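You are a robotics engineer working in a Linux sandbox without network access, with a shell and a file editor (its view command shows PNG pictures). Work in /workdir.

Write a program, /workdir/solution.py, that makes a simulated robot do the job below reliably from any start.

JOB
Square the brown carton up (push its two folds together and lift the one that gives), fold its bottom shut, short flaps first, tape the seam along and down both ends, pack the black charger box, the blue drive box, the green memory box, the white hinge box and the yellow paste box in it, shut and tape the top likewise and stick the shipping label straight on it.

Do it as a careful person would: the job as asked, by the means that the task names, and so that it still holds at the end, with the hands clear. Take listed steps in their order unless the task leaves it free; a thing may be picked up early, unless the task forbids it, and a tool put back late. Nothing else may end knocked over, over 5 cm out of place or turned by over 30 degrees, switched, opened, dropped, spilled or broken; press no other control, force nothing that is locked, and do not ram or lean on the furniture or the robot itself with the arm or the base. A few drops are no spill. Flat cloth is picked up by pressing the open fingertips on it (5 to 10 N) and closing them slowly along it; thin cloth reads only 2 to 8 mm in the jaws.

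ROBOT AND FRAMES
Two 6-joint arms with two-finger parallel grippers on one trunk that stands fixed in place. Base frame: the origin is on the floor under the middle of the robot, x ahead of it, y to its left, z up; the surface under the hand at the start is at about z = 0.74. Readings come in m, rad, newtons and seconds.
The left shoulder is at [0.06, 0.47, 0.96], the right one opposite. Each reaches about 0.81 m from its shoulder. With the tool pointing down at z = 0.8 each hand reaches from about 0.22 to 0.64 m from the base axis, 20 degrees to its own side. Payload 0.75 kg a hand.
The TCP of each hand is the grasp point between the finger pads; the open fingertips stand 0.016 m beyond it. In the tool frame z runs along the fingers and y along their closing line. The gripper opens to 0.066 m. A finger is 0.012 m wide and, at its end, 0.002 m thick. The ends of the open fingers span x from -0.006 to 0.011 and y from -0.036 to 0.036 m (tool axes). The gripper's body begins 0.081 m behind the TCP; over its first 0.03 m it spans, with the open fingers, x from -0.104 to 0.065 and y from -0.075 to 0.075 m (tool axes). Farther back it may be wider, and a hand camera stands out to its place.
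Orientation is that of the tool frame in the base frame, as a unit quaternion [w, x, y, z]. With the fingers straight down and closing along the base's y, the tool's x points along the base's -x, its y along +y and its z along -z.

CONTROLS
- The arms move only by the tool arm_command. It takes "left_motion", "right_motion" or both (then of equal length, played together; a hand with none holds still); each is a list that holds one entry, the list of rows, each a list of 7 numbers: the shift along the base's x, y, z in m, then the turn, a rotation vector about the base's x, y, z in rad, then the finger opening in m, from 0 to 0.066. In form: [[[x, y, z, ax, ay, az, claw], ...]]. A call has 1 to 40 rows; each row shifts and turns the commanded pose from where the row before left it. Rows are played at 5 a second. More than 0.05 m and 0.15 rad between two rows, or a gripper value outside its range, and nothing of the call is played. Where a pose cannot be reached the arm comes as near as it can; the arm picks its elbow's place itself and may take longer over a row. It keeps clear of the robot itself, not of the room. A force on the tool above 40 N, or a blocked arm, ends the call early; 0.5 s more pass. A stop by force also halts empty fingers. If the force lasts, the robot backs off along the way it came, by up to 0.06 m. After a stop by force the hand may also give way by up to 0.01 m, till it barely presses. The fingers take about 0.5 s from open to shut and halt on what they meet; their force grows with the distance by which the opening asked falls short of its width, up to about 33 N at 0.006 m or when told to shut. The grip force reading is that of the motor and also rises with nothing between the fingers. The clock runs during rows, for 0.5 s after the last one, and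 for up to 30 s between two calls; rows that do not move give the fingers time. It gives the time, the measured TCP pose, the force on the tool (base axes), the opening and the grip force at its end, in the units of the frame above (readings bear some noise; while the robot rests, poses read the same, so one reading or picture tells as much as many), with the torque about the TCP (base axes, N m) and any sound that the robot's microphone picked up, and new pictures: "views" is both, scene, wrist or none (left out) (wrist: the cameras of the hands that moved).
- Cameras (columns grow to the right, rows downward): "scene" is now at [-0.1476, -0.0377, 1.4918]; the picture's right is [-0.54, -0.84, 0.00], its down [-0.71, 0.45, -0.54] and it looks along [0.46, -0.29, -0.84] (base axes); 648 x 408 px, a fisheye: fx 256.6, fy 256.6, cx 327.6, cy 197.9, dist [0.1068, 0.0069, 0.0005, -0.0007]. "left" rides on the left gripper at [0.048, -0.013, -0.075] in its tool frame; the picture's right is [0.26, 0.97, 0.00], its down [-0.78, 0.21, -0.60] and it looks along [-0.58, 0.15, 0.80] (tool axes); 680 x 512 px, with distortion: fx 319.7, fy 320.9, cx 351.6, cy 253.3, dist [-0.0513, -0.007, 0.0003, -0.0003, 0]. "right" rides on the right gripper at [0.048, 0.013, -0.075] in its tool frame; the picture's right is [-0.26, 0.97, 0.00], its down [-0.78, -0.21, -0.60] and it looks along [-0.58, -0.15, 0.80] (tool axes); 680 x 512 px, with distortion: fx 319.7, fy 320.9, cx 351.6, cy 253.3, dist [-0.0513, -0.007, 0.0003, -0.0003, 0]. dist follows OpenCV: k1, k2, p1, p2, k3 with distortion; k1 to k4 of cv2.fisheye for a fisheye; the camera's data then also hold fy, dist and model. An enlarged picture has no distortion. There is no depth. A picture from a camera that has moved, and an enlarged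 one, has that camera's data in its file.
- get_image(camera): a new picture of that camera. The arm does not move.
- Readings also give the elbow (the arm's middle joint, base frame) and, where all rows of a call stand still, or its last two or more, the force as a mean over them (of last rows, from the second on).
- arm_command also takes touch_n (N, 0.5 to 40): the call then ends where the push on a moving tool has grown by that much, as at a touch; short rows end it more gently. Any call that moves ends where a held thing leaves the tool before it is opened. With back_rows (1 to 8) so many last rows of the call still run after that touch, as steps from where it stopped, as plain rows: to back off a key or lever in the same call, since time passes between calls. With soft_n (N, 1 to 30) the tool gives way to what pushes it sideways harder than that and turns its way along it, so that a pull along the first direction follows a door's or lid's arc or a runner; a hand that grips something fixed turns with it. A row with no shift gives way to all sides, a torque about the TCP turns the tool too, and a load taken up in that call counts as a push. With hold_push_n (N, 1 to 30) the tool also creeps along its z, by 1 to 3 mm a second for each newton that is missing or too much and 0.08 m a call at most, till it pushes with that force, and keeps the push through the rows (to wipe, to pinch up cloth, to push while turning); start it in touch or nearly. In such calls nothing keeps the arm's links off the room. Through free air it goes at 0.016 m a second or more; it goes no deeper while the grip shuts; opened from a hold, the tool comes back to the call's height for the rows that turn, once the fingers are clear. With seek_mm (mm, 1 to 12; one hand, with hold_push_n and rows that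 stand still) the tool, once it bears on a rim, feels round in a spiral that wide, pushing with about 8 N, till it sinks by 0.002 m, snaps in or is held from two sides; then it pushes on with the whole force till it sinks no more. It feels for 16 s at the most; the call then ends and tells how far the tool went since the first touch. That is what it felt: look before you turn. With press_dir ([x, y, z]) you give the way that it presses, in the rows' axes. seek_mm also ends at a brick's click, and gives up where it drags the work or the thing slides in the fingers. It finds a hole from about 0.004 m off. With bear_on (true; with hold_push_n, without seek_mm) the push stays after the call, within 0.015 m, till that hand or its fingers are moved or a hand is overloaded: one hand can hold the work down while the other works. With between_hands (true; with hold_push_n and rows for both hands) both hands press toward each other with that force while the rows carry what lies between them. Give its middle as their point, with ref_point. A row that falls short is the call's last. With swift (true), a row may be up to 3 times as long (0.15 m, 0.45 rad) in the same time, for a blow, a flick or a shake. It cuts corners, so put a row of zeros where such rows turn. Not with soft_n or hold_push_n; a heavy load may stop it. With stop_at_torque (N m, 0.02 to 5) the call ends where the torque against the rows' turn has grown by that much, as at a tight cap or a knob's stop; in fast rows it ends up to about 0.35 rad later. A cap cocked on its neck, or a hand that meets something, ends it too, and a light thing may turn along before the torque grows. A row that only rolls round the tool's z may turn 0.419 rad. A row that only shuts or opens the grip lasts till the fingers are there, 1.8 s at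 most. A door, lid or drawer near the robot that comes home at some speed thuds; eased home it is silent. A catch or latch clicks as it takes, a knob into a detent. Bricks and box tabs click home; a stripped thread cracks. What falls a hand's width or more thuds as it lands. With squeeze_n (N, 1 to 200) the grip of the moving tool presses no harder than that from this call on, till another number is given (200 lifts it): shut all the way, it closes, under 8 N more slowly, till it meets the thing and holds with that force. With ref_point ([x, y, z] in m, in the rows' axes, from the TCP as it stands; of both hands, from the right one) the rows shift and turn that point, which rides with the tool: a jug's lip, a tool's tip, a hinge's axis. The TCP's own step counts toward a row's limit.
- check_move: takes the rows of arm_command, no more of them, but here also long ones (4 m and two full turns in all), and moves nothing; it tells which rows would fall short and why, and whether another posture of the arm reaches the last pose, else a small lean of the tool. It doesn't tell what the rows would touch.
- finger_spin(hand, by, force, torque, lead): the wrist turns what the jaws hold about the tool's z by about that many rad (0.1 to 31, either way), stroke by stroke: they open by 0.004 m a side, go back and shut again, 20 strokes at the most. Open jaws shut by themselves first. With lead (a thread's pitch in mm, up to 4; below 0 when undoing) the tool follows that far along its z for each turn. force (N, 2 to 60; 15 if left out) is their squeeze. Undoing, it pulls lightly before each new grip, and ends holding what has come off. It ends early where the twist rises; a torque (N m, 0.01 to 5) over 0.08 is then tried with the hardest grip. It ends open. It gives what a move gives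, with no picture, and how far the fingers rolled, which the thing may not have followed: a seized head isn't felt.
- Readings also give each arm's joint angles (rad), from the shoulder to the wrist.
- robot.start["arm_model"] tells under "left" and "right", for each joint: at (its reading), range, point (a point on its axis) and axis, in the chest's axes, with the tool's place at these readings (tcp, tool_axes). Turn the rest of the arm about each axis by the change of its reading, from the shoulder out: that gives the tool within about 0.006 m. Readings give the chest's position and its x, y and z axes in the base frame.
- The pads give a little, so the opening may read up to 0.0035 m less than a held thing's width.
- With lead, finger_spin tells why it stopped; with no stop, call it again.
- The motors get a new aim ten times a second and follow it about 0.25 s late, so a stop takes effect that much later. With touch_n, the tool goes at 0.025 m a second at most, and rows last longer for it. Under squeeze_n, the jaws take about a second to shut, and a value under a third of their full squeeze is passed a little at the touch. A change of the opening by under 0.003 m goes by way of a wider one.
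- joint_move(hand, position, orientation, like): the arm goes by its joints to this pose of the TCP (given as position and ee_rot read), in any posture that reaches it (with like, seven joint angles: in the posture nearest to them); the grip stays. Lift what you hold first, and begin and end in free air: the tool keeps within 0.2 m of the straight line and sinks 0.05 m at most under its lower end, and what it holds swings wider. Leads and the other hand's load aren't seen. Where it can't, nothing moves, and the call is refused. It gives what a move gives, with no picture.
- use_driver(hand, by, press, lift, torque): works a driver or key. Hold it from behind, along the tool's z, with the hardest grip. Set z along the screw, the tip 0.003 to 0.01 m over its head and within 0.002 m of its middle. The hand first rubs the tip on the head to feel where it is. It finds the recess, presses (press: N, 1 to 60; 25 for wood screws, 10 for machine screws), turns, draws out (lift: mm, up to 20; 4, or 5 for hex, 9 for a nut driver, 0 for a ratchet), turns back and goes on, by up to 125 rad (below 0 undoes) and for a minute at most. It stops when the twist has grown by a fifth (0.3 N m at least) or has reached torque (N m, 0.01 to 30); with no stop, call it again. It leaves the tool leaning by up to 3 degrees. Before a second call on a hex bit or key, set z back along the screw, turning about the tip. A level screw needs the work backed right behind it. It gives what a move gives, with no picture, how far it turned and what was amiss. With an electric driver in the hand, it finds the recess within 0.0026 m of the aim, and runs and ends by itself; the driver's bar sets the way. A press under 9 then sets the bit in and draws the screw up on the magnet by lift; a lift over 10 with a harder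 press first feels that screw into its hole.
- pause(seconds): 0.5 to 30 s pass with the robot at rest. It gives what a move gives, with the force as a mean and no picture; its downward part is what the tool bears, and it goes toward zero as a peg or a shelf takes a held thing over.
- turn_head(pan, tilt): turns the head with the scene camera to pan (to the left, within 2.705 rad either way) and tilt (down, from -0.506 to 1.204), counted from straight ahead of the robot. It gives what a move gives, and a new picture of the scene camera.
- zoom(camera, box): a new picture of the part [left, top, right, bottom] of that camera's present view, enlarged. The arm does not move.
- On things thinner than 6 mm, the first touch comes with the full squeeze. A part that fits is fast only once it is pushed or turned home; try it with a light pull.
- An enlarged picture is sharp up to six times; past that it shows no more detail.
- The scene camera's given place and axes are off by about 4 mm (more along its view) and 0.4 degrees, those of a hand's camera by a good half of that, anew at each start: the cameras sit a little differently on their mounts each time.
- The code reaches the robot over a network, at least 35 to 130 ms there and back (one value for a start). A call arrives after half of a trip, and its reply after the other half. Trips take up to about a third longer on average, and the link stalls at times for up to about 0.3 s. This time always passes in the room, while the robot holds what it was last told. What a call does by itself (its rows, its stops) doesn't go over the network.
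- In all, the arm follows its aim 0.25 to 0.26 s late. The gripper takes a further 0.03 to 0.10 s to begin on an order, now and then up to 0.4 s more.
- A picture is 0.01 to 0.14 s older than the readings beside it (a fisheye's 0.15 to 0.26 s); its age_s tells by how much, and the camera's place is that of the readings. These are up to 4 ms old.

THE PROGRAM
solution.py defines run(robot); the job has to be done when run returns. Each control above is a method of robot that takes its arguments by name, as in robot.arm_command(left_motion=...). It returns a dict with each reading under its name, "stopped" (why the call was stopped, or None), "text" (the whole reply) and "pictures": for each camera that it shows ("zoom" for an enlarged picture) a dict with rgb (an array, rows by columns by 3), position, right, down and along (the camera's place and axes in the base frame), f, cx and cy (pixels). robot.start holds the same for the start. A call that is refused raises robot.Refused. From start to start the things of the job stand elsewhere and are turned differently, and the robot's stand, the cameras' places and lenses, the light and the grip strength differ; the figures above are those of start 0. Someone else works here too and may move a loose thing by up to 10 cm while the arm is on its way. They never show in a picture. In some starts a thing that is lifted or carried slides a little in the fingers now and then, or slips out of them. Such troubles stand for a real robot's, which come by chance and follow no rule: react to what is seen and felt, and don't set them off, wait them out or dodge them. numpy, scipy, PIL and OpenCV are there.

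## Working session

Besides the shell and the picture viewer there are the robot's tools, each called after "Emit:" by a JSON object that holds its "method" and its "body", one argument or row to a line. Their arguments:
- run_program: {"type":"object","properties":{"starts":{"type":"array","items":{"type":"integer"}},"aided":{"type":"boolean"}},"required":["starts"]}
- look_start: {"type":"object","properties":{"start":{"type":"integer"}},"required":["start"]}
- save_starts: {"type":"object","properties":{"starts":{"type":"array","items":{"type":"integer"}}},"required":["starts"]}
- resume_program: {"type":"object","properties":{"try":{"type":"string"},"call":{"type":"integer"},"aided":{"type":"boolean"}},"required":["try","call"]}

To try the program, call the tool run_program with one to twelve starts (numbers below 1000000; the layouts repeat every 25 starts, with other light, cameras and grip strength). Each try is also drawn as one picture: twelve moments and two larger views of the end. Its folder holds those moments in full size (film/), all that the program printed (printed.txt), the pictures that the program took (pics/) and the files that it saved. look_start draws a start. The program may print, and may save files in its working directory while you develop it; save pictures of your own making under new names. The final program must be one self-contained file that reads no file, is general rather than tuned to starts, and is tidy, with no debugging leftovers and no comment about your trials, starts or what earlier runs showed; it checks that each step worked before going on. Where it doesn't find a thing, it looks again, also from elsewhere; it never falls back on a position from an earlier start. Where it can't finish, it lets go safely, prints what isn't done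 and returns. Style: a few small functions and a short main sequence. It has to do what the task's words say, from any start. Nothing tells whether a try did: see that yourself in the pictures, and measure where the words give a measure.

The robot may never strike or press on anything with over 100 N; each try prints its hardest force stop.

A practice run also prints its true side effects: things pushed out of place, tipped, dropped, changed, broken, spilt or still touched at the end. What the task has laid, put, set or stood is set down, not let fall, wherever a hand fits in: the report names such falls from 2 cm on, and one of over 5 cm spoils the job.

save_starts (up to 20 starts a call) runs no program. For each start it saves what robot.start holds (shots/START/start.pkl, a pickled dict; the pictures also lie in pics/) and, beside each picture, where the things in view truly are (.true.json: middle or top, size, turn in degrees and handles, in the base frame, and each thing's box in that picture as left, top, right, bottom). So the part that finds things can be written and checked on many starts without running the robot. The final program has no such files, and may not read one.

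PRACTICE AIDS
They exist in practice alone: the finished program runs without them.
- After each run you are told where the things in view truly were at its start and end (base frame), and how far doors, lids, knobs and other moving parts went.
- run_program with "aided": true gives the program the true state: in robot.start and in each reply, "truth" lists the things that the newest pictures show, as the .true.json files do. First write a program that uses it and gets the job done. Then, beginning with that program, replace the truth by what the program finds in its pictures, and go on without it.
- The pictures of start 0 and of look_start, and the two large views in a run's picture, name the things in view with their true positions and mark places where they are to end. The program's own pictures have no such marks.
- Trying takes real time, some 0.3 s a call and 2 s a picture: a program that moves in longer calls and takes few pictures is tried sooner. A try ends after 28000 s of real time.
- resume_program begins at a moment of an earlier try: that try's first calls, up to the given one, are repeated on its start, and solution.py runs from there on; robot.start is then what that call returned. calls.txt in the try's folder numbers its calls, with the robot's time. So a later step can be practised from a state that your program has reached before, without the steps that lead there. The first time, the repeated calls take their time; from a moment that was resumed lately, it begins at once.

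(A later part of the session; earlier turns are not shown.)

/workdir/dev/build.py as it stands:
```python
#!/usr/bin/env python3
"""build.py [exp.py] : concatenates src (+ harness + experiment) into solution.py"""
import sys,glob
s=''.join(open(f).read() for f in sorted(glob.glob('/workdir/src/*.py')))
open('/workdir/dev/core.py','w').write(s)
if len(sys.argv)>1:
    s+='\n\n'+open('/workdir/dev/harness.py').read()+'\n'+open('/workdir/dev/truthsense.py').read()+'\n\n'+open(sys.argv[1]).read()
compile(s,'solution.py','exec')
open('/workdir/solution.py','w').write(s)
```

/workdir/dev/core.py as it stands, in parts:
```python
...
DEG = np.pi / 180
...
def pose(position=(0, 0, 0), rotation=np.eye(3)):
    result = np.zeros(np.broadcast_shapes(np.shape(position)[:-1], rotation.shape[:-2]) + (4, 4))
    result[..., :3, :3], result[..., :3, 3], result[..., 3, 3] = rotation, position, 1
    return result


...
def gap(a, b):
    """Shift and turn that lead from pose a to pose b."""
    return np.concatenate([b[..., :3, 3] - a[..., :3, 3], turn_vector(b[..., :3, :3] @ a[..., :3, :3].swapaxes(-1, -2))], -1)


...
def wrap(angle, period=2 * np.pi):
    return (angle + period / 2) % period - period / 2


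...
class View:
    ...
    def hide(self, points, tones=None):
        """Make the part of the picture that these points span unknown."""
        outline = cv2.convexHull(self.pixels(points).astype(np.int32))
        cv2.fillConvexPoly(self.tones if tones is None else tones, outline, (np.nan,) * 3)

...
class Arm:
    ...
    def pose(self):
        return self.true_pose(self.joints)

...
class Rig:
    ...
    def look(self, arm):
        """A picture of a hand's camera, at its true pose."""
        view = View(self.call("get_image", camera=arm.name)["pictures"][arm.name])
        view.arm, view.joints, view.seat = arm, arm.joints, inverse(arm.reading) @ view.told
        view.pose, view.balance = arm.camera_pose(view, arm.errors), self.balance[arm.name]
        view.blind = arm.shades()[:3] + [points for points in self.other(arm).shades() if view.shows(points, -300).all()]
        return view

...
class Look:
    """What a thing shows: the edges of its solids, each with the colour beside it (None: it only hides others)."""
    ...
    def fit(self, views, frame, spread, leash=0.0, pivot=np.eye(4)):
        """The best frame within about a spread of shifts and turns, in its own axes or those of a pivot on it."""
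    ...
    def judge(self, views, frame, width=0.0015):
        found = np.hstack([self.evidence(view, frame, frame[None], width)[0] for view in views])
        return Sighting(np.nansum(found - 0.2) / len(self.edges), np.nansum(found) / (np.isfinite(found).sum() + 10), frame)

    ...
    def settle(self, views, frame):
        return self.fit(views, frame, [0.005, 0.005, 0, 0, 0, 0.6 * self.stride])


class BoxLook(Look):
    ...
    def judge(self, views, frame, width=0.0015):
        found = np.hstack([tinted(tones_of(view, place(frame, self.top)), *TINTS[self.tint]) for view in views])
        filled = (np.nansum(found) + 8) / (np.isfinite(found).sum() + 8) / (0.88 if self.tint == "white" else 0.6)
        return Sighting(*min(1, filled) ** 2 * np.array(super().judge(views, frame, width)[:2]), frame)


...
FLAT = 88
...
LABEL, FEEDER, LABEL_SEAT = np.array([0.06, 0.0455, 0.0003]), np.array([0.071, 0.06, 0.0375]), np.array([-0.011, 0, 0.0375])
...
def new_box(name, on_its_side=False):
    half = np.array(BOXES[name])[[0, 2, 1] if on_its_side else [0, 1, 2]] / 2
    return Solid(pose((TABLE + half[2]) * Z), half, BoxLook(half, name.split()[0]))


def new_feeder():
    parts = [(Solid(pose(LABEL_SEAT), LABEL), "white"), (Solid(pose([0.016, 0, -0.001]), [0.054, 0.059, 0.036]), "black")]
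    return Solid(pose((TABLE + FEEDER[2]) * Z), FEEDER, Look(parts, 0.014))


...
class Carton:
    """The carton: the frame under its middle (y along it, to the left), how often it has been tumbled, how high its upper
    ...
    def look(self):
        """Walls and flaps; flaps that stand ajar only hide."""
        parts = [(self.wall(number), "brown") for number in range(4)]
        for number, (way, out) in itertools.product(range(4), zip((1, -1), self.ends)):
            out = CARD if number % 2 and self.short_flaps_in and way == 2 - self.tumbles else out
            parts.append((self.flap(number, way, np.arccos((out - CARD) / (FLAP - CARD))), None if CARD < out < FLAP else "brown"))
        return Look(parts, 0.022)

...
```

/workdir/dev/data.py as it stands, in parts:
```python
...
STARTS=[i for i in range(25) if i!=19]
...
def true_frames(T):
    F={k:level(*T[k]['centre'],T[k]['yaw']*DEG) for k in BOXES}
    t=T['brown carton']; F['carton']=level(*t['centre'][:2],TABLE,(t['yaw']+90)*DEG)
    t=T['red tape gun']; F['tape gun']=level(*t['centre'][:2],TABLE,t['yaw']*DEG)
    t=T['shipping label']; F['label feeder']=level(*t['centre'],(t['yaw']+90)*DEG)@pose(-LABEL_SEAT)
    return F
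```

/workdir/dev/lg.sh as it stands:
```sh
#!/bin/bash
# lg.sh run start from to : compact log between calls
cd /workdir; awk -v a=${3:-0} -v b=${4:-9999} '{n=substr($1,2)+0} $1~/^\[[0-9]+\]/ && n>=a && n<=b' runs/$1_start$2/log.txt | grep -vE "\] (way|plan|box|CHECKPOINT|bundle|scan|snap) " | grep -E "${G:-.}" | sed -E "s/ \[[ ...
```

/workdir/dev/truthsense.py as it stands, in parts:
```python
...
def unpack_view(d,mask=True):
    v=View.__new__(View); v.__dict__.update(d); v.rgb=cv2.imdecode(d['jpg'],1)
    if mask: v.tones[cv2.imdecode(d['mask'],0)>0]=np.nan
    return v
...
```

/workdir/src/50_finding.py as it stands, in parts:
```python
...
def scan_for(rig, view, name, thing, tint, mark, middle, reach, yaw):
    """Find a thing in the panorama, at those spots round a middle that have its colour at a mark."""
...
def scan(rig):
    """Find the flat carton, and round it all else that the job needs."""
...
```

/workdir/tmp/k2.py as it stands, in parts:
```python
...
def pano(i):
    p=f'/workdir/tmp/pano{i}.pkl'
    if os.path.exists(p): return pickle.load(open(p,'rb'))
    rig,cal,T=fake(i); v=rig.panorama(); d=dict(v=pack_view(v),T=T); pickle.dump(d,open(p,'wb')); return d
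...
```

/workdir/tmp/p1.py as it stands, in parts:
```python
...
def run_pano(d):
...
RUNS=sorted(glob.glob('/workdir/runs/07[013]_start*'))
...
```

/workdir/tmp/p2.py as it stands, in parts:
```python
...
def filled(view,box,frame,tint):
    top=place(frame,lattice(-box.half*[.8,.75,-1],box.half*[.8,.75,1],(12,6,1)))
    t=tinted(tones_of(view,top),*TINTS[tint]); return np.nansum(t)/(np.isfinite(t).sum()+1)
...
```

```bash
cd /workdir; cat > tmp/h5.py <<'EOF'
import re,glob
for f in sorted(glob.glob('/workdir/runs/07[013]_start*/log.txt')):
    step=''; prev=''
    for l in open(f):
        m=re.match(r'\[(\d+)\] STEP (\d+)',l)
        if m: step=m.group(2)
        m=re.match(r'\[(\d+)\] SEE (\w+) (\w+) (\S+) (\S+) moved (\S+) (\S+) (\S+) (\S+) err (\S+) ?(\S*)',l)
        if m and m.group(2) not in('held',) and (float(m.group(6))**2+float(m.group(7))**2)**.5>28 and float(m.group(5))>.3 and (m.group(10)=='?' or abs(float(m.group(10)))<8): print(f[14:25],'step',step,l[:90].strip())
EOF
python3 tmp/h5.py
```

```text
070_start10 step 4 [162] SEE carton h 0.09 0.42 moved 37 0 0 15.4 err -1 -2 0 0.7 lean 0.0 {'fbf': 90.2, 'rbf
070_start10 step 11 [292] SEE yellow r 0.18 0.56 moved 50 36 0 0.8 err 2 -1 0 1.7
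070_start10 step 11 [306] SEE yellow r 0.11 0.45 moved 55 38 0 3.2 err 3 1 0 3.6
070_start10 step 11 [313] SEE yellow r 0.09 0.41 moved 55 21 0 3.3 err 1 -2 0 0.4
070_start10 step 11 [323] SEE yellow r 0.32 0.65 moved -17 -67 0 70.2 err 1 -0 0 0.7
070_start10 step 11 [339] SEE yellow r 0.28 0.63 moved -23 -52 0 92.0 err 1 -1 0 0.8
070_start21 step 3 [130] SEE carton h 0.07 0.42 moved -48 -39 0 8.0 err 2 -1 0 0.0 lean 0.0 {'fbf': 38.5, 'rb
070_start24 step 9 [407] SEE black l 0.20 0.45 moved -44 2 0 1.4 err -7 2 0 0.6
070_start24 step 9 [428] SEE black l 0.24 0.60 moved -59 13 0 3.0 err 0 2 0 0.6
070_start3/ step 4 [141] SEE carton h 0.10 0.43 moved 29 -2 0 11.2 err -2 -0 0 1.1 lean 0.0 {'fbf': 90.1, 'rb
071_start30 step 18 [512] SEE label h 0.49 0.77 moved -30 -14 0 0.9 err 1 -0 0 0.3
071_start32 step 4 [167] SEE carton h 0.11 0.46 moved 55 5 0 22.8 err -4 0 0 0.7 lean 0.0 {'fbf': 90.2, 'rbf'
071_start32 step 7 [226] SEE blue lh 0.45 0.55 moved -28 -78 0 1.6 err -1 1 0 0.5
071_start33 step 9 [317] SEE green r 0.27 0.63 moved -30 7 0 3.9 err 1 0 0 1.6
071_start33 step 9 [326] SEE green r 0.22 0.54 moved -45 36 0 0.7 err 1 1 0 0.9
071_start33 step 9 [335] SEE green r 0.24 0.57 moved -44 37 0 1.2 err 2 2 0 1.4
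071_start33 step 9 [344] SEE green r 0.22 0.54 moved -45 36 0 1.1 err 1 1 0 1.1
071_start33 step 9 [353] SEE green r 0.23 0.54 moved -45 36 0 0.8 err 1 1 0 0.6
071_start33 step 9 [362] SEE green r 0.22 0.54 moved -45 36 0 0.7 err 1 0 0 0.5
071_start33 step 9 [371] SEE green r 0.23 0.59 moved -45 36 0 1.1 err 1 1 0 1.0
071_start33 step 9 [380] SEE green r 0.33 0.63 moved -45 36 0 0.3 err 1 1 0 0.3
071_start33 step 9 [389] SEE green r 0.30 0.60 moved -45 36 0 0.2 err 1 0 0 0.2
071_start33 step 9 [398] SEE green r 0.23 0.55 moved -45 36 0 0.7 err 1 0 0 0.5
071_start33 step 9 [407] SEE green r 0.36 0.66 moved -45 36 0 0.2 err 1 1 0 0.2
071_start33 step 9 [416] SEE green r 0.23 0.57 moved -44 35 0 0.8 err 1 1 0 0.9
071_start33 step 9 [425] SEE green r 0.36 0.62 moved -44 51 0 0.4 err 1 1 0 0.3
071_start33 step 9 [434] SEE green r 0.39 0.64 moved -44 51 0 0.7 err 1 1 0 0.4
071_start33 step 9 [443] SEE green r 0.41 0.67 moved -44 51 0 0.4 err 1 2 0 0.3
071_start33 step 9 [452] SEE green r 0.40 0.66 moved -44 51 0 0.7 err 1 1 0 0.5
071_start33 step 9 [461] SEE green r 0.35 0.60 moved -44 50 0 0.4 err 1 1 0 0.2
071_start33 step 9 [470] SEE green r 0.32 0.55 moved -44 50 0 1.0 err 1 0 0 0.8
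071_start33 step 9 [479] SEE green r 0.38 0.63 moved -44 51 0 0.7 err 1 1 0 0.5
071_start33 step 9 [488] SEE green r 0.37 0.63 moved -44 51 0 0.5 err 1 2 0 0.3
071_start33 step 9 [497] SEE green r 0.32 0.57 moved -44 50 0 1.2 err 1 0 0 0.9
071_start46 step 4 [276] SEE carton lh 0.13 0.48 moved -17 35 0 0.0 err 3 0 0 0.3 lean 0.0 {'bbf': 90.2, 'lbf
071_start49 step 4 [195] SEE carton lh 0.16 0.51 moved -24 44 0 1.6 err -1 2 0 0.1 lean 0.0 {'bbf': 86.5, 'bw
071_start49 step 11 [352] SEE black lh 0.34 0.58 moved -40 -76 0 0.1 err -1 -1 0 0.1
073_start51 step 12 [418] SEE white h 0.31 0.51 moved -51 -1 0 4.2 err -1 -0 0 0.1
073_start59 step 4 [216] SEE carton h 0.10 0.43 moved 38 7 0 16.6 err -3 -2 0 0.6 lean 0.0 {'fbf': 90.1, 'rbf
073_start63 step 9 [299] SEE green l 0.30 0.58 moved 28 32 0 0.2 err 3 -0 0 0.9
073_start66 step 13 [360] SEE yellow hr 0.47 0.70 moved -79 -32 0 2.8 err 2 -0 0 0.3
073_start66 step 18 [536] SEE label lh 0.41 0.69 moved -31 -0 0 0.1 err 3 -0 0 0.4
073_start71 step 18 [525] SEE label lh 0.31 0.70 moved -32 -5 0 0.5 err 2 1 0 0.1
```

```bash
cd /workdir; dev/lg.sh 073 66 528 545 | cut -c1-150; G="label" dev/lg.sh 073 71; G="label" dev/lg.sh 071 30;  G="white" dev/lg.sh 073 51; cat src/75_label.py
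```

```text
[528] SEE carton h .07 .41 moved 0 0 0 .0 err -2 1 0 .8 lean .0 {rtf: 90.0, btf: 89.9, rw: 89.3, bw: 90.7, ftf: 90.3}
[529] label .0
[530] SEE carton h .07 .41 moved -0 -0 0 .0 err -2 1 0 .8 lean .0 {rtf: 90.0, btf: 89.9, rw: 89.3, bw: 90.7, ftf: 90.3}
[531] SEE label h .25 .48 moved -1 -0 0 .1 err 35 -0 0 .4
[532] t1152 L p[.551 .135 1.054] e[-1 -3 -1] F[-4 2 1] w21.8 
[533] t1154 L p[.546 .073 .991] e[-1 3 4] F[-2 3 2] w21.8 R p[.344 -.497 1.116] e[-2 0 -1] F[2 0 2] w66.0 
[534] t1155 L p[.466 .055 .857] e[0 -1 1] F[-1 4 2] w21.8 
[536] SEE label lh .41 .69 moved -31 -0 0 .1 err 3 -0 0 .4
[536] TROUBLE the label feeder is no longer where it was
[537] t1158 L p[.465 .055 .857] e[-1 0 -1] F[-1 2 -1] w21.8 R p[.343 -.497 1.116] e[-2 0 -1] F[1 0 0] w66.0 
[538] t1160 L p[.465 .055 .857] e[0 0 0] F[1 -1 0] w33.8 {squeeze_n: 200}
[539] t1162 L p[.439 .056 .9 ] e[0 0 0] F[3 -3 -3] w33.8 
[540] t1164 L p[.526 .075 1.029] e[-2 2 -3] F[2 -2 -2] w65.7 
[541] t1165 L p[.535 .138 1.084] e[2 -3 -2] F[5 -2 -1] w65.7 R p[.343 -.497 1.116] e[-2 0 -1] F[1 0 1] w66.0 
[542] t1169 L p[.347 .499 1.116] e[0 0 -1] F[4 0 2] w65.7 
[543] SEE carton h .07 .41 moved 0 0 0 .0 err -2 1 0 .8 lean .0 {rtf: 90.0, btf: 89.9, rw: 89.3, bw: 90.7, ftf: 90.3}
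[544] label .0
[545] SEE carton h .07 .41 moved -0 -0 0 .1 err -3 1 0 .7 lean .0 {rtf: 90.0, btf: 89.9, rw: 89.3, bw: 90.7, ftf: 90.3}
[518] STEP 18 stick the label on
[520] label .0
[522] SEE label h .24 .47 moved -0 0 0 .0 err 34 6 0 .4
[525] SEE label lh .31 .70 moved -32 -5 0 .5 err 2 1 0 .1
[525] TROUBLE the label feeder is no longer where it was
[531] label .0
[533] SEE label h .49 .78 moved -0 0 0 .2 err 1 1 0 .1
[536] SEE label lh .44 .72 moved -0 -0 0 .0 err 1 1 0 .1
[544] label in hand .4355964
[557] label .7883
[558] STEP 19 rub the label on
[569] label .788
[509] STEP 18 stick the label on
[511] label .0
[512] SEE label h .49 .77 moved -30 -14 0 .9 err 1 -0 0 .3
[515] SEE label lh .35 .60 moved 0 0 0 .1 err 1 0 0 .2
[523] label in hand .36363637
[536] label .7882
[537] STEP 19 rub the label on
[548] label .7882
[415] STEP 12 pack the white hinge box
[418] SEE white h .31 .51 moved -51 -1 0 4.2 err -1 -0 0 .1
[420] SEE white r .23 .58 moved 1 1 0 .3 err 0 1 0 .4


# ---------------------------------------------------------------- the label

PINCH = 0.014


def label_grasp(tilt, roll):
    """The tool's pose in the label's frame, whose x runs from the free end."""
    return fingertips([PINCH - LABEL[0], 0, 0], slanted(90 - tilt, X, roll * Z))


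def plan_peel(rig, label):
    def run(tilt, roll):
        grasp = label_grasp(tilt, roll)
        return [label @ shifted(grasp, shift) for shift in ([-0.04, 0, 0.035], [-0.022, 0, 0.002], 0 * Z, [-0.01, 0, 0.02], [0, 0, 0.06], [-0.01, 0, 0.14])]

    return rig.plan(rig.left, run, 0.022, touch=("label feeder",), tilt=(25, 32), roll=(1, -1))


def label_place(carton):
    """The label's frame on the near half of the top, as the board shows it."""
    return carton.lid @ level(-0.032, 0, CARD, -np.pi / 2)


def plan_lay(rig, carton, grasp):
    """The label's far end touches first; the hand then sinks on an arc about it, and at last slips out from under it."""
    free = 2 * LABEL[0] - PINCH

    def run():
        arc = [[free - np.sqrt(free ** 2 - min(up, 0.05) ** 2), 0, up] for up in (0.09, 0.05, 0.035, 0.02, 0.01, 0.0035)]
        away = [[0, 0, 0.008], [-0.03, 0, 0.008], [-0.06, 0, 0.07]]
        return [label_place(carton) @ shifted(grasp, shift) for shift in arc + away]

    return plan_over(rig, rig.left, carton, run, 0.01)


def plan_labelling(rig, carton):
    label = rig.world["label feeder"].frame @ pose(LABEL_SEAT)
    with rig.supposing({"carton": carton}):
        peel = plan_peel(rig, label)
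    return peel, plan_lay(rig, carton, label_grasp(**peel.choice))


def plan_rub(rig, carton, opening, stops, **options):
    """The right hand's two fingertips go along the label: stops of (along, up, push)."""
    def run(tilt, end):
        axes = level(0, 0, 0, end)[:3, :3] @ slanted(tilt, X, Y)
        return [Aim(label_place(carton) @ fingertips([along, 0, up], axes), None, -push * Z) for along, up, push in stops]

    return plan_over(rig, rig.right, carton, run, opening, tilt=(0, -15, 15, -30, 30), end=(0, np.pi), **options)


def find_label(rig, carton):
    """A sighting of the label about where it belongs on the carton."""
    locate(rig, "carton")
    look = Look([(Solid(pose(), LABEL), "white")], 0.01)
    seen = look.fit([rig.survey(carton.corners)], label_place(carton), [0.012, 0.012, 0, 0, 0, 0.1])
    note("label", seen.share, gap(label_place(carton), seen.frame))
    return seen


def peel_label(rig):
    """Pinch the label's free end and draw it up off the feeder; it then hangs from the fingers at a slant."""
    arm = rig.left
    locate(rig, "label feeder")
    (plan,) = approach(rig, "label feeder", [plan_peel(rig, rig.world["label feeder"].frame @ pose(LABEL_SEAT))], close=False)
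    rig.play([plan], np.s_[1:3], speed=0.04, rest=2)
    rig.grip(arm, 0)
    arm.hold = label_grasp(**plan.choice)
    hanging = inverse(arm.hold) @ turned(np.eye(4), 28 * DEG * Y, place(arm.hold, TIP * Z))
    rig.play([plan], np.s_[3:], speed=0.04)
    arm.carry(place(hanging, lattice(-LABEL, LABEL, (8, 6, 1))))


def hover_label(rig, carton):
    """Bring the label over its place, see that it is in the fingers, and give the plan to lay it."""
    arm = rig.left
    locate(rig, "carton")
    outline, arm.carried = arm.carried, arm.carried[:0]
    lay = plan_lay(rig, carton, arm.hold)
    arm.carried = outline
    (lay,) = approach(rig, "carton", [lay], close=False)
    arm.carry()
    points = place(arm.pose, outline)
    white = tinted(tones_of(rig.survey(points), points), *TINTS["white"])
    note("label in hand", np.nanmean(white))
    snap(rig, "label", block(carton.lid[:3, 3], [0.1, 0.12, 0.04]))
    snap(rig, "labelw", arm=arm)
    if np.nansum(white) < 0.12 * np.isfinite(white).sum():
        raise Failed("the label is not between the fingers")
    return lay


def lay_label(rig, carton, lay):
    """The right hand holds the label's far half down while the left one lets go."""
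    rig.play([lay], np.s_[1:6], speed=0.03)
    press = plan_rub(rig, carton, 0.04, [(0.035, 0.06, 0), (0.035, 0.002, 0), (0.035, 0, 5), (0.035, 0, 0), (0.035, 0.05, 0)])
    rig.enter(press)
    rig.play([press], np.s_[1:3], speed=0.05)
    rig.move({rig.left: [lay.run[6]._replace(opening=0.009)]}, speed=0.01, rest=3)
    rig.play([lay], np.s_[7:8], speed=0.02)
    rig.play([lay], np.s_[8:], speed=0.08)
    rig.play([press], np.s_[3:], speed=0.08)
    park(rig, *rig.arms)


def stick_label(rig, carton):
    if not len(rig.left.carried):
        if find_label(rig, carton).share > 0.45:
            return
        make_ready(rig, carton, plan_labelling)
        peel_label(rig)
    lay_label(rig, carton, hover_label(rig, carton))
    if not sure(find_label(rig, carton)):
        raise Failed("the label does not lie on the carton")


def rub_label(rig, carton):
    """Press the label on all over, and see that it lies straight."""
    stops = [stop for along in (0.045, 0.015, -0.015, -0.045) for stop in ((along, 0.012, 0), (along, 0, 6), (along, 0.012, 0))]
    for opening in (0.062, 0.02):
        plan = plan_rub(rig, carton, opening, [(0.045, 0.04, 0)] + stops + [(-0.045, 0.04, 0)])
        rig.play(approach(rig, "carton", [plan], close=False), np.s_[1:], speed=0.05)
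    park(rig, rig.right)
    seen = find_label(rig, carton)
    if not sure(seen) or abs(gap(label_place(carton), seen.frame)[5]) > 8 * DEG:
        raise Failed("the label does not lie straight")
```

```bash
cd /workdir; python3 dev/build.py; grep -h "scan label" runs/07[013]_start*/log.txt | awk '{printf "%.2f ",$6}'; echo; cat > tmp/p6.py <<'EOF'
import sys; sys.path.insert(0,'/workdir/tmp')
from p1 import *
import dv, multiprocessing as mp
def one(d):
    if isinstance(d,int):
        from k2 import pano
        p=pano(d); v=unpack_view(p['v']); v.arm=None; F=true_frames(p['T'])
    else: v,F=run_pano(d)
    rig=type('R',(),{})(); rig.world={}; rig.panorama=lambda:v; out=[]; dv.note=lambda *a:out.append(a); doubt=[]; dv.locate=lambda r,n:doubt.append(n)
    t=time.time(); scan(rig); s=''
    for a in out:
        n=a[1]; g=gap(F[n],rig.world[n].frame); e=np.linalg.norm(g[:2])*1000; y=abs(wrap(g[5],np.pi))/DEG
        s+=' %s%.2f/%.0f%s'%(n[:3],a[3] or 0,e,'!!' if e>9 or y>4 else '')
    return '%s %s %s %.0fs'%(str(d)[-11:],s,doubt,time.time()-t)
if __name__=='__main__':
    L=RUNS+STARTS if len(sys.argv)<2 else ['/workdir/runs/'+a for a in sys.argv[1:]]
    with mp.Pool(2) as p:
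        for r in p.imap(one,L): print(r,flush=True)
EOF
OMP_NUM_THREADS=1 OPENBLAS_NUM_THREADS=1 timeout 550 python3 tmp/p6.py
```

```text
0.72 0.59 0.72 0.72 0.72 0.67 0.74 0.46 0.65 0.73 0.40 0.33 0.42 0.72 0.63 0.70 0.71 0.72 0.72 0.40 0.46 0.51 0.46 0.58 0.45 0.65 0.75 0.44 0.73 0.73 0.69 0.47 0.72 0.48 0.43 0.46 
070_start10  car0.50/2 lab0.70/1 tap0.51/2 blu0.66/1 gre0.70/1 yel0.67/0 bla0.35/9!! whi0.47/2 [] 14s
070_start12  car0.48/3 lab0.68/1 tap0.54/1 blu0.54/1 gre0.70/1 yel0.70/0 bla0.34/2 whi0.42/1 [] 15s
070_start14  car0.45/3 lab0.69/2 tap0.54/1 blu0.61/2 gre0.64/1 yel0.70/1 bla0.40/1 whi0.47/2 [] 14s
070_start18  car0.49/3 lab0.71/1 tap0.54/3 blu0.53/1 gre0.71/1 yel0.67/3 bla0.32/2 whi0.46/1 [] 13s
070_start19  car0.50/2 lab0.70/0 tap0.54/16!! blu0.47/1 gre0.67/1 yel0.68/0 bla0.39/2 whi0.52/1 [] 14s
/070_start2  car0.48/3 lab0.43/14!! tap0.53/1 blu0.62/1 gre0.68/1 yel0.68/2 bla0.34/6!! whi0.48/2 [] 15s
070_start20  car0.48/2 lab0.70/1 tap0.54/0 blu0.61/0 gre0.68/1 yel0.69/1 bla0.39/1 whi0.48/2 [] 14s
070_start21  car0.47/3 lab0.69/2 tap0.51/4 blu0.65/1 gre0.67/2 yel0.69/2 bla0.37/1 whi0.57/2 [] 14s
070_start24  car0.46/3 lab0.56/4 tap0.54/4 blu0.59/2 gre0.65/2 yel0.70/2 bla0.46/11!! whi0.51/2 [] 15s
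/070_start3  car0.48/1 lab0.71/1 tap0.52/1 blu0.57/1 gre0.67/1 yel0.70/1 bla0.36/9 whi0.48/1 [] 14s
/070_start5  car0.47/4 lab0.39/34!! tap0.49/3 blu0.59/1 gre0.64/2 yel0.69/2 bla0.29/4 whi0.49/1 ['black charger box'] 12s
/070_start6  car0.47/4 lab0.33/13!! tap0.58/2 blu0.46/2 gre0.55/1 yel0.70/1 bla0.25/10!! whi0.46/1 ['black charger box'] 14s
071_start30  car0.46/4 lab0.41/34!! tap0.51/1 blu0.67/1 gre0.67/0 yel0.70/2 bla0.38/2 whi0.51/0 [] 13s
071_start32  car0.49/3 lab0.70/2 tap0.53/1 blu0.63/1 gre0.65/0 yel0.69/1 bla0.36/1 whi0.49/1 [] 15s
071_start33  car0.47/4 lab0.70/3 tap0.57/2 blu0.61/3 gre0.53/3 yel0.65/6 bla0.47/2 whi0.54/3 [] 14s
071_start36  car0.47/4 lab0.65/3 tap0.54/3 blu0.63/2 gre0.67/2 yel0.68/2 bla0.39/10!! whi0.48/3 [] 14s
071_start37  car0.48/3 lab0.67/2 tap0.51/1 blu0.51/1 gre0.69/1 yel0.70/1 bla0.33/2 whi0.47/2 [] 12s
071_start39  car0.45/3 lab0.67/1 tap0.55/1 blu0.50/10!! gre0.61/0 yel0.69/1 bla0.40/0 whi0.47/1 [] 13s
071_start44  car0.49/4 lab0.71/3 tap0.58/17!! blu0.53/3 gre0.67/2 yel0.69/2 bla0.38/1 whi0.51/3 [] 14s
071_start45  car0.47/2 lab0.38/14!! tap0.50/3 blu0.54/1 gre0.68/1 yel0.69/2 bla0.33/4 whi0.54/1 [] 13s
071_start46  car0.47/5 lab0.46/37!! tap0.49/5 blu0.55/3 gre0.67/4 yel0.68/3 bla0.41/2 whi0.55/4 [] 13s
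071_start47  car0.48/4 lab0.60/2 tap0.53/2 blu0.47/2 gre0.65/1 yel0.67/2 bla0.41/1 whi0.54/1 [] 13s
071_start48  car0.44/4 lab0.42/16!! tap0.49/2 blu0.58/10!! gre0.49/1 yel0.69/2 bla0.37/1 whi0.50/1 [] 14s
071_start49  car0.47/3 lab0.56/1 tap0.57/0 blu0.62/1 gre0.67/1 yel0.70/0 bla0.38/612!! whi0.55/1 [] 13s
073_start51  car0.50/1 lab0.43/16!! tap0.59/3 blu0.59/1 gre0.64/1 yel0.70/2 bla0.33/3 whi0.39/1 [] 14s
073_start56  car0.46/4 lab0.40/35!! tap0.54/2 blu0.57/3 gre0.45/2 yel0.69/0 bla0.41/3 whi0.52/2 [] 14s
073_start58  car0.47/5 lab0.74/3 tap0.56/1 blu0.64/4 gre0.54/2 yel0.66/6 bla0.44/2 whi0.47/3 [] 13s
073_start59  car0.48/2 lab0.44/33!! tap0.53/1 blu0.50/0 gre0.66/1 yel0.65/1 bla0.26/4 whi0.53/1 ['black charger box'] 14s
073_start61  car0.47/3 lab0.69/3 tap0.54/3 blu0.62/2 gre0.67/2 yel0.69/2 bla0.40/1 whi0.49/2 [] 14s
073_start63  car0.48/4 lab0.66/2 tap0.53/3 blu0.54/2 gre0.67/3 yel0.69/2 bla0.39/1 whi0.53/4 [] 13s
073_start64  car0.44/3 lab0.38/13!! tap0.52/2 blu0.54/10!! gre0.62/1 yel0.69/2 bla0.47/2 whi0.47/1 [] 14s
073_start66  car0.43/5 lab0.46/36!! tap0.55/3 blu0.70/3 gre0.66/3 yel0.69/3 bla0.27/1 whi0.55/4 ['black charger box'] 14s
073_start69  car0.50/5 lab0.70/4 tap0.55/18!! blu0.56/4 gre0.68/3 yel0.69/3 bla0.44/2 whi0.50/4 [] 15s
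073_start71  car0.48/3 lab0.66/2 tap0.49/1 blu0.63/2 gre0.67/1 yel0.68/1 bla0.35/1 whi0.56/2 [] 14s
073_start72  car0.47/4 lab0.59/1 tap0.48/2 blu0.49/2 gre0.65/1 yel0.67/3 bla0.40/1 whi0.55/2 [] 14s
073_start73  car0.44/3 lab0.45/14!! tap0.50/1 blu0.58/9!! gre0.53/1 yel0.68/0 bla0.29/2 whi0.50/0 ['black charger box'] 13s
0  car0.49/2 lab0.71/2 tap0.58/2 blu0.66/1 gre0.67/1 yel0.70/1 bla0.47/1 whi0.48/1 [] 14s
1  car0.48/2 lab0.43/7 tap0.52/5 blu0.63/1 gre0.64/1 yel0.70/2 bla0.37/2 whi0.40/1 [] 13s
2  car0.48/3 lab0.35/27!! tap0.57/1 blu0.67/1 gre0.68/1 yel0.69/2 bla0.42/2 whi0.50/2 [] 14s
3  car0.48/2 lab0.71/1 tap0.59/1 blu0.59/0 gre0.67/1 yel0.71/1 bla0.44/1 whi0.48/1 [] 13s
4  car0.48/3 lab0.42/34!! tap0.57/1 blu0.56/2 gre0.67/1 yel0.70/1 bla0.46/1 whi0.59/1 [] 15s
5  car0.47/4 lab0.36/34!! tap0.55/1 blu0.66/1 gre0.64/2 yel0.70/2 bla0.36/2 whi0.53/2 [] 12s
6  car0.47/4 lab0.44/13!! tap0.60/3 blu0.51/2 gre0.56/1 yel0.70/2 bla0.28/10!! whi0.51/2 ['black charger box'] 14s
7  car0.48/4 lab0.38/35!! tap0.56/1 blu0.68/2 gre0.61/1 yel0.68/1 bla0.41/2 whi0.46/2 [] 15s
8  car0.48/4 lab0.47/14!! tap0.55/4 blu0.63/3 gre0.50/3 yel0.67/6 bla0.46/1 whi0.58/4 [] 13s
9  car0.49/2 lab0.44/33!! tap0.56/3 blu0.64/0 gre0.68/1 yel0.66/1 bla0.45/1 whi0.56/0 [] 14s
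10  car0.50/2 lab0.46/34!! tap0.57/3 blu0.68/1 gre0.70/1 yel0.68/1 bla0.43/8 whi0.48/1 [] 14s
11  car0.47/2 lab0.70/1 tap0.55/2 blu0.61/1 gre0.66/1 yel0.68/1 bla0.44/3 whi0.49/0 [] 14s
12  car0.48/3 lab0.70/2 tap0.58/0 blu0.54/1 gre0.70/1 yel0.69/1 bla0.37/1 whi0.45/1 [] 16s
13  car0.48/3 lab0.40/18!! tap0.56/2 blu0.48/1 gre0.67/2 yel0.69/1 bla0.44/1 whi0.60/3 [] 14s
14  car0.45/4 lab0.71/2 tap0.59/0 blu0.63/2 gre0.64/1 yel0.70/1 bla0.44/2 whi0.47/2 [] 13s
15  car0.49/2 lab0.46/32!! tap0.56/3 blu0.63/1 gre0.67/3 yel0.69/3 bla0.45/3 whi0.51/1 [] 13s
16  car0.44/3 lab0.48/32!! tap0.58/4 blu0.72/2 gre0.67/2 yel0.70/1 bla0.35/2 whi0.56/2 [] 13s
17  car0.47/4 lab0.44/28!! tap0.57/4 blu0.67/1 gre0.66/1 yel0.69/3 bla0.41/1 whi0.50/2 [] 14s
18  car0.49/3 lab0.71/1 tap0.56/3 blu0.62/1 gre0.71/1 yel0.67/3 bla0.37/2 whi0.47/1 [] 12s
20  car0.48/3 lab0.71/1 tap0.57/1 blu0.67/1 gre0.69/1 yel0.70/1 bla0.43/1 whi0.53/2 [] 14s
21  car0.47/4 lab0.46/36!! tap0.57/6 blu0.68/1 gre0.66/3 yel0.69/3 bla0.49/2 whi0.57/3 [] 14s
22  car0.49/2 lab0.66/1 tap0.56/1 blu0.64/2 gre0.66/2 yel0.66/2 bla0.43/2 whi0.56/1 [] 14s
23  car0.43/1 lab0.37/28!! tap0.53/3 blu0.56/7 gre0.47/2 yel0.70/2 bla0.47/2 whi0.51/1 [] 12s
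24  car0.46/2 lab0.62/3 tap0.56/2 blu0.63/2 gre0.65/2 yel0.69/2 bla0.42/613!! whi0.57/2 [] 13s
```

```bash
cd /workdir; cat > tmp/p7.py <<'EOF'
import sys; sys.path.insert(0,'/workdir/tmp')
from p2 import *
import dv, multiprocessing as mp
def get(d):
    if isinstance(d,int):
        from k2 import pano
        p=pano(d); v=unpack_view(p['v']); v.arm=None; return v,true_frames(p['T'])
    return run_pano(d)
def one(d):
    v,F=get(d); rig=type('R',(),{})(); rig.world={}; dv.note=lambda *a:0
    b=new_box('black charger box'); s=Look.fit(b.look,[v],F['black charger box'],[.003,.003,0,0,0,.03]); s='%s blackfill %.2f '%(str(d)[-11:],filled(v,b,s.frame,'black'))
    v.hide(Carton(F['carton'],lean=FLAT).corners); f=new_feeder(); T=F['label feeder']
    scan_for(rig,v,'label feeder',f,'white',LABEL_SEAT,F['carton'][:3,3]+.2*Y,.35,1.1)
    E=lambda r:' %.2f/%.0f,%.0f'%(r.share,*(gap(T,r.frame)[:3]@T[:3,:3])[:2]*1000)
    s+=E(f.look.judge([v],f.frame))+' true'+E(f.look.settle([v],T))+' wide'+E(f.look.fit([v],f.frame,[.02,.01,0,0,0,.08]))
    s+=' steps'+E(max((f.look.settle([v],f.frame@pose(k*X)) for k in np.linspace(-.033,.033,7)),key=lambda r:r.score))
    return s
if __name__=='__main__':
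    with mp.Pool(2) as p:
        for r in p.imap(one,(RUNS+STARTS)[::2]+[24]): print(r,flush=True)
EOF
OMP_NUM_THREADS=1 OPENBLAS_NUM_THREADS=1 timeout 550 python3 tmp/p7.py
```

```text
070_start10 blackfill 0.66  0.45/35,-0 true 0.72/2,-1 wide 0.72/2,-0 steps 0.72/2,-1
070_start14 blackfill 0.69  0.69/1,1 true 0.69/2,1 wide 0.69/2,1 steps 0.69/2,1
070_start19 blackfill 0.63  0.70/0,0 true 0.70/0,0 wide 0.70/0,0 steps 0.70/0,0
070_start20 blackfill 0.68  0.68/0,1 true 0.70/0,1 wide 0.70/0,1 steps 0.70/0,1
070_start24 blackfill 0.65  0.45/17,3 true 0.63/2,2 wide 0.63/2,2 steps 0.63/2,2
/070_start5 blackfill 0.51  0.39/34,1 true 0.64/1,1 wide 0.64/1,1 steps 0.64/1,1
071_start30 blackfill 0.69  0.41/34,-1 true 0.69/1,-0 wide 0.69/1,-0 steps 0.69/1,-0
071_start33 blackfill 0.67  0.46/-12,1 true 0.71/2,1 wide 0.71/2,1 steps 0.71/2,1
071_start37 blackfill 0.58  0.40/35,0 true 0.67/2,0 wide 0.67/2,0 steps 0.67/2,0
071_start44 blackfill 0.68  0.71/3,2 true 0.71/2,2 wide 0.71/2,2 steps 0.71/2,2
071_start46 blackfill 0.68  0.46/37,-0 true 0.66/4,-0 wide 0.67/4,-0 steps 0.67/4,-0
071_start48 blackfill 0.60  0.70/2,-1 true 0.70/2,-1 wide 0.70/2,-1 steps 0.70/2,-1
073_start51 blackfill 0.62  0.43/28,-1 true 0.67/-1,-1 wide 0.67/-1,-1 steps 0.67/-1,-1
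073_start58 blackfill 0.76  0.73/3,1 true 0.74/3,1 wide 0.74/3,1 steps 0.74/3,1
073_start61 blackfill 0.68  0.71/2,2 true 0.71/2,2 wide 0.71/2,2 steps 0.71/2,2
073_start64 blackfill 0.60  0.63/-1,2 true 0.65/-1,1 wide 0.64/-1,1 steps 0.65/-1,1
073_start69 blackfill 0.64  0.70/4,1 true 0.71/4,1 wide 0.70/4,1 steps 0.71/4,1
073_start72 blackfill 0.62  0.59/1,0 true 0.59/1,0 wide 0.59/1,0 steps 0.60/1,0
0 blackfill 0.72  0.67/2,1 true 0.72/1,1 wide 0.71/2,1 steps 0.72/1,1
2 blackfill 0.63  0.35/27,2 true 0.61/1,1 wide 0.61/1,1 steps 0.61/1,1
4 blackfill 0.72  0.61/1,1 true 0.71/2,-1 wide 0.71/2,-1 steps 0.71/2,-1
6 blackfill 0.68  0.30/3,12 true 0.61/3,-0 wide 0.61/3,-0 steps 0.61/3,-0
8 blackfill 0.69  0.47/-13,0 true 0.74/2,0 wide 0.74/2,0 steps 0.74/2,0
10 blackfill 0.67  0.46/34,-1 true 0.73/2,-1 wide 0.72/2,-1 steps 0.73/2,-1
12 blackfill 0.73  0.70/2,1 true 0.70/2,1 wide 0.70/2,1 steps 0.70/2,1
14 blackfill 0.71  0.70/2,1 true 0.71/2,1 wide 0.71/1,1 steps 0.71/1,1
16 blackfill 0.71  0.48/32,-1 true 0.72/1,-1 wide 0.72/1,-1 steps 0.72/1,-1
18 blackfill 0.67  0.38/-19,0 true 0.71/1,-0 wide 0.71/1,-0 steps 0.71/1,-0
21 blackfill 0.69  0.46/36,-1 true 0.71/2,-1 wide 0.71/2,-1 steps 0.71/2,-1
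23 blackfill 0.66  0.37/-19,-1 true 0.64/-1,-1 wide 0.64/-1,-0 steps 0.64/-1,-1
24 blackfill 0.50  0.39/-6,3 true 0.62/1,2 wide 0.62/1,2 steps 0.62/1,2
```

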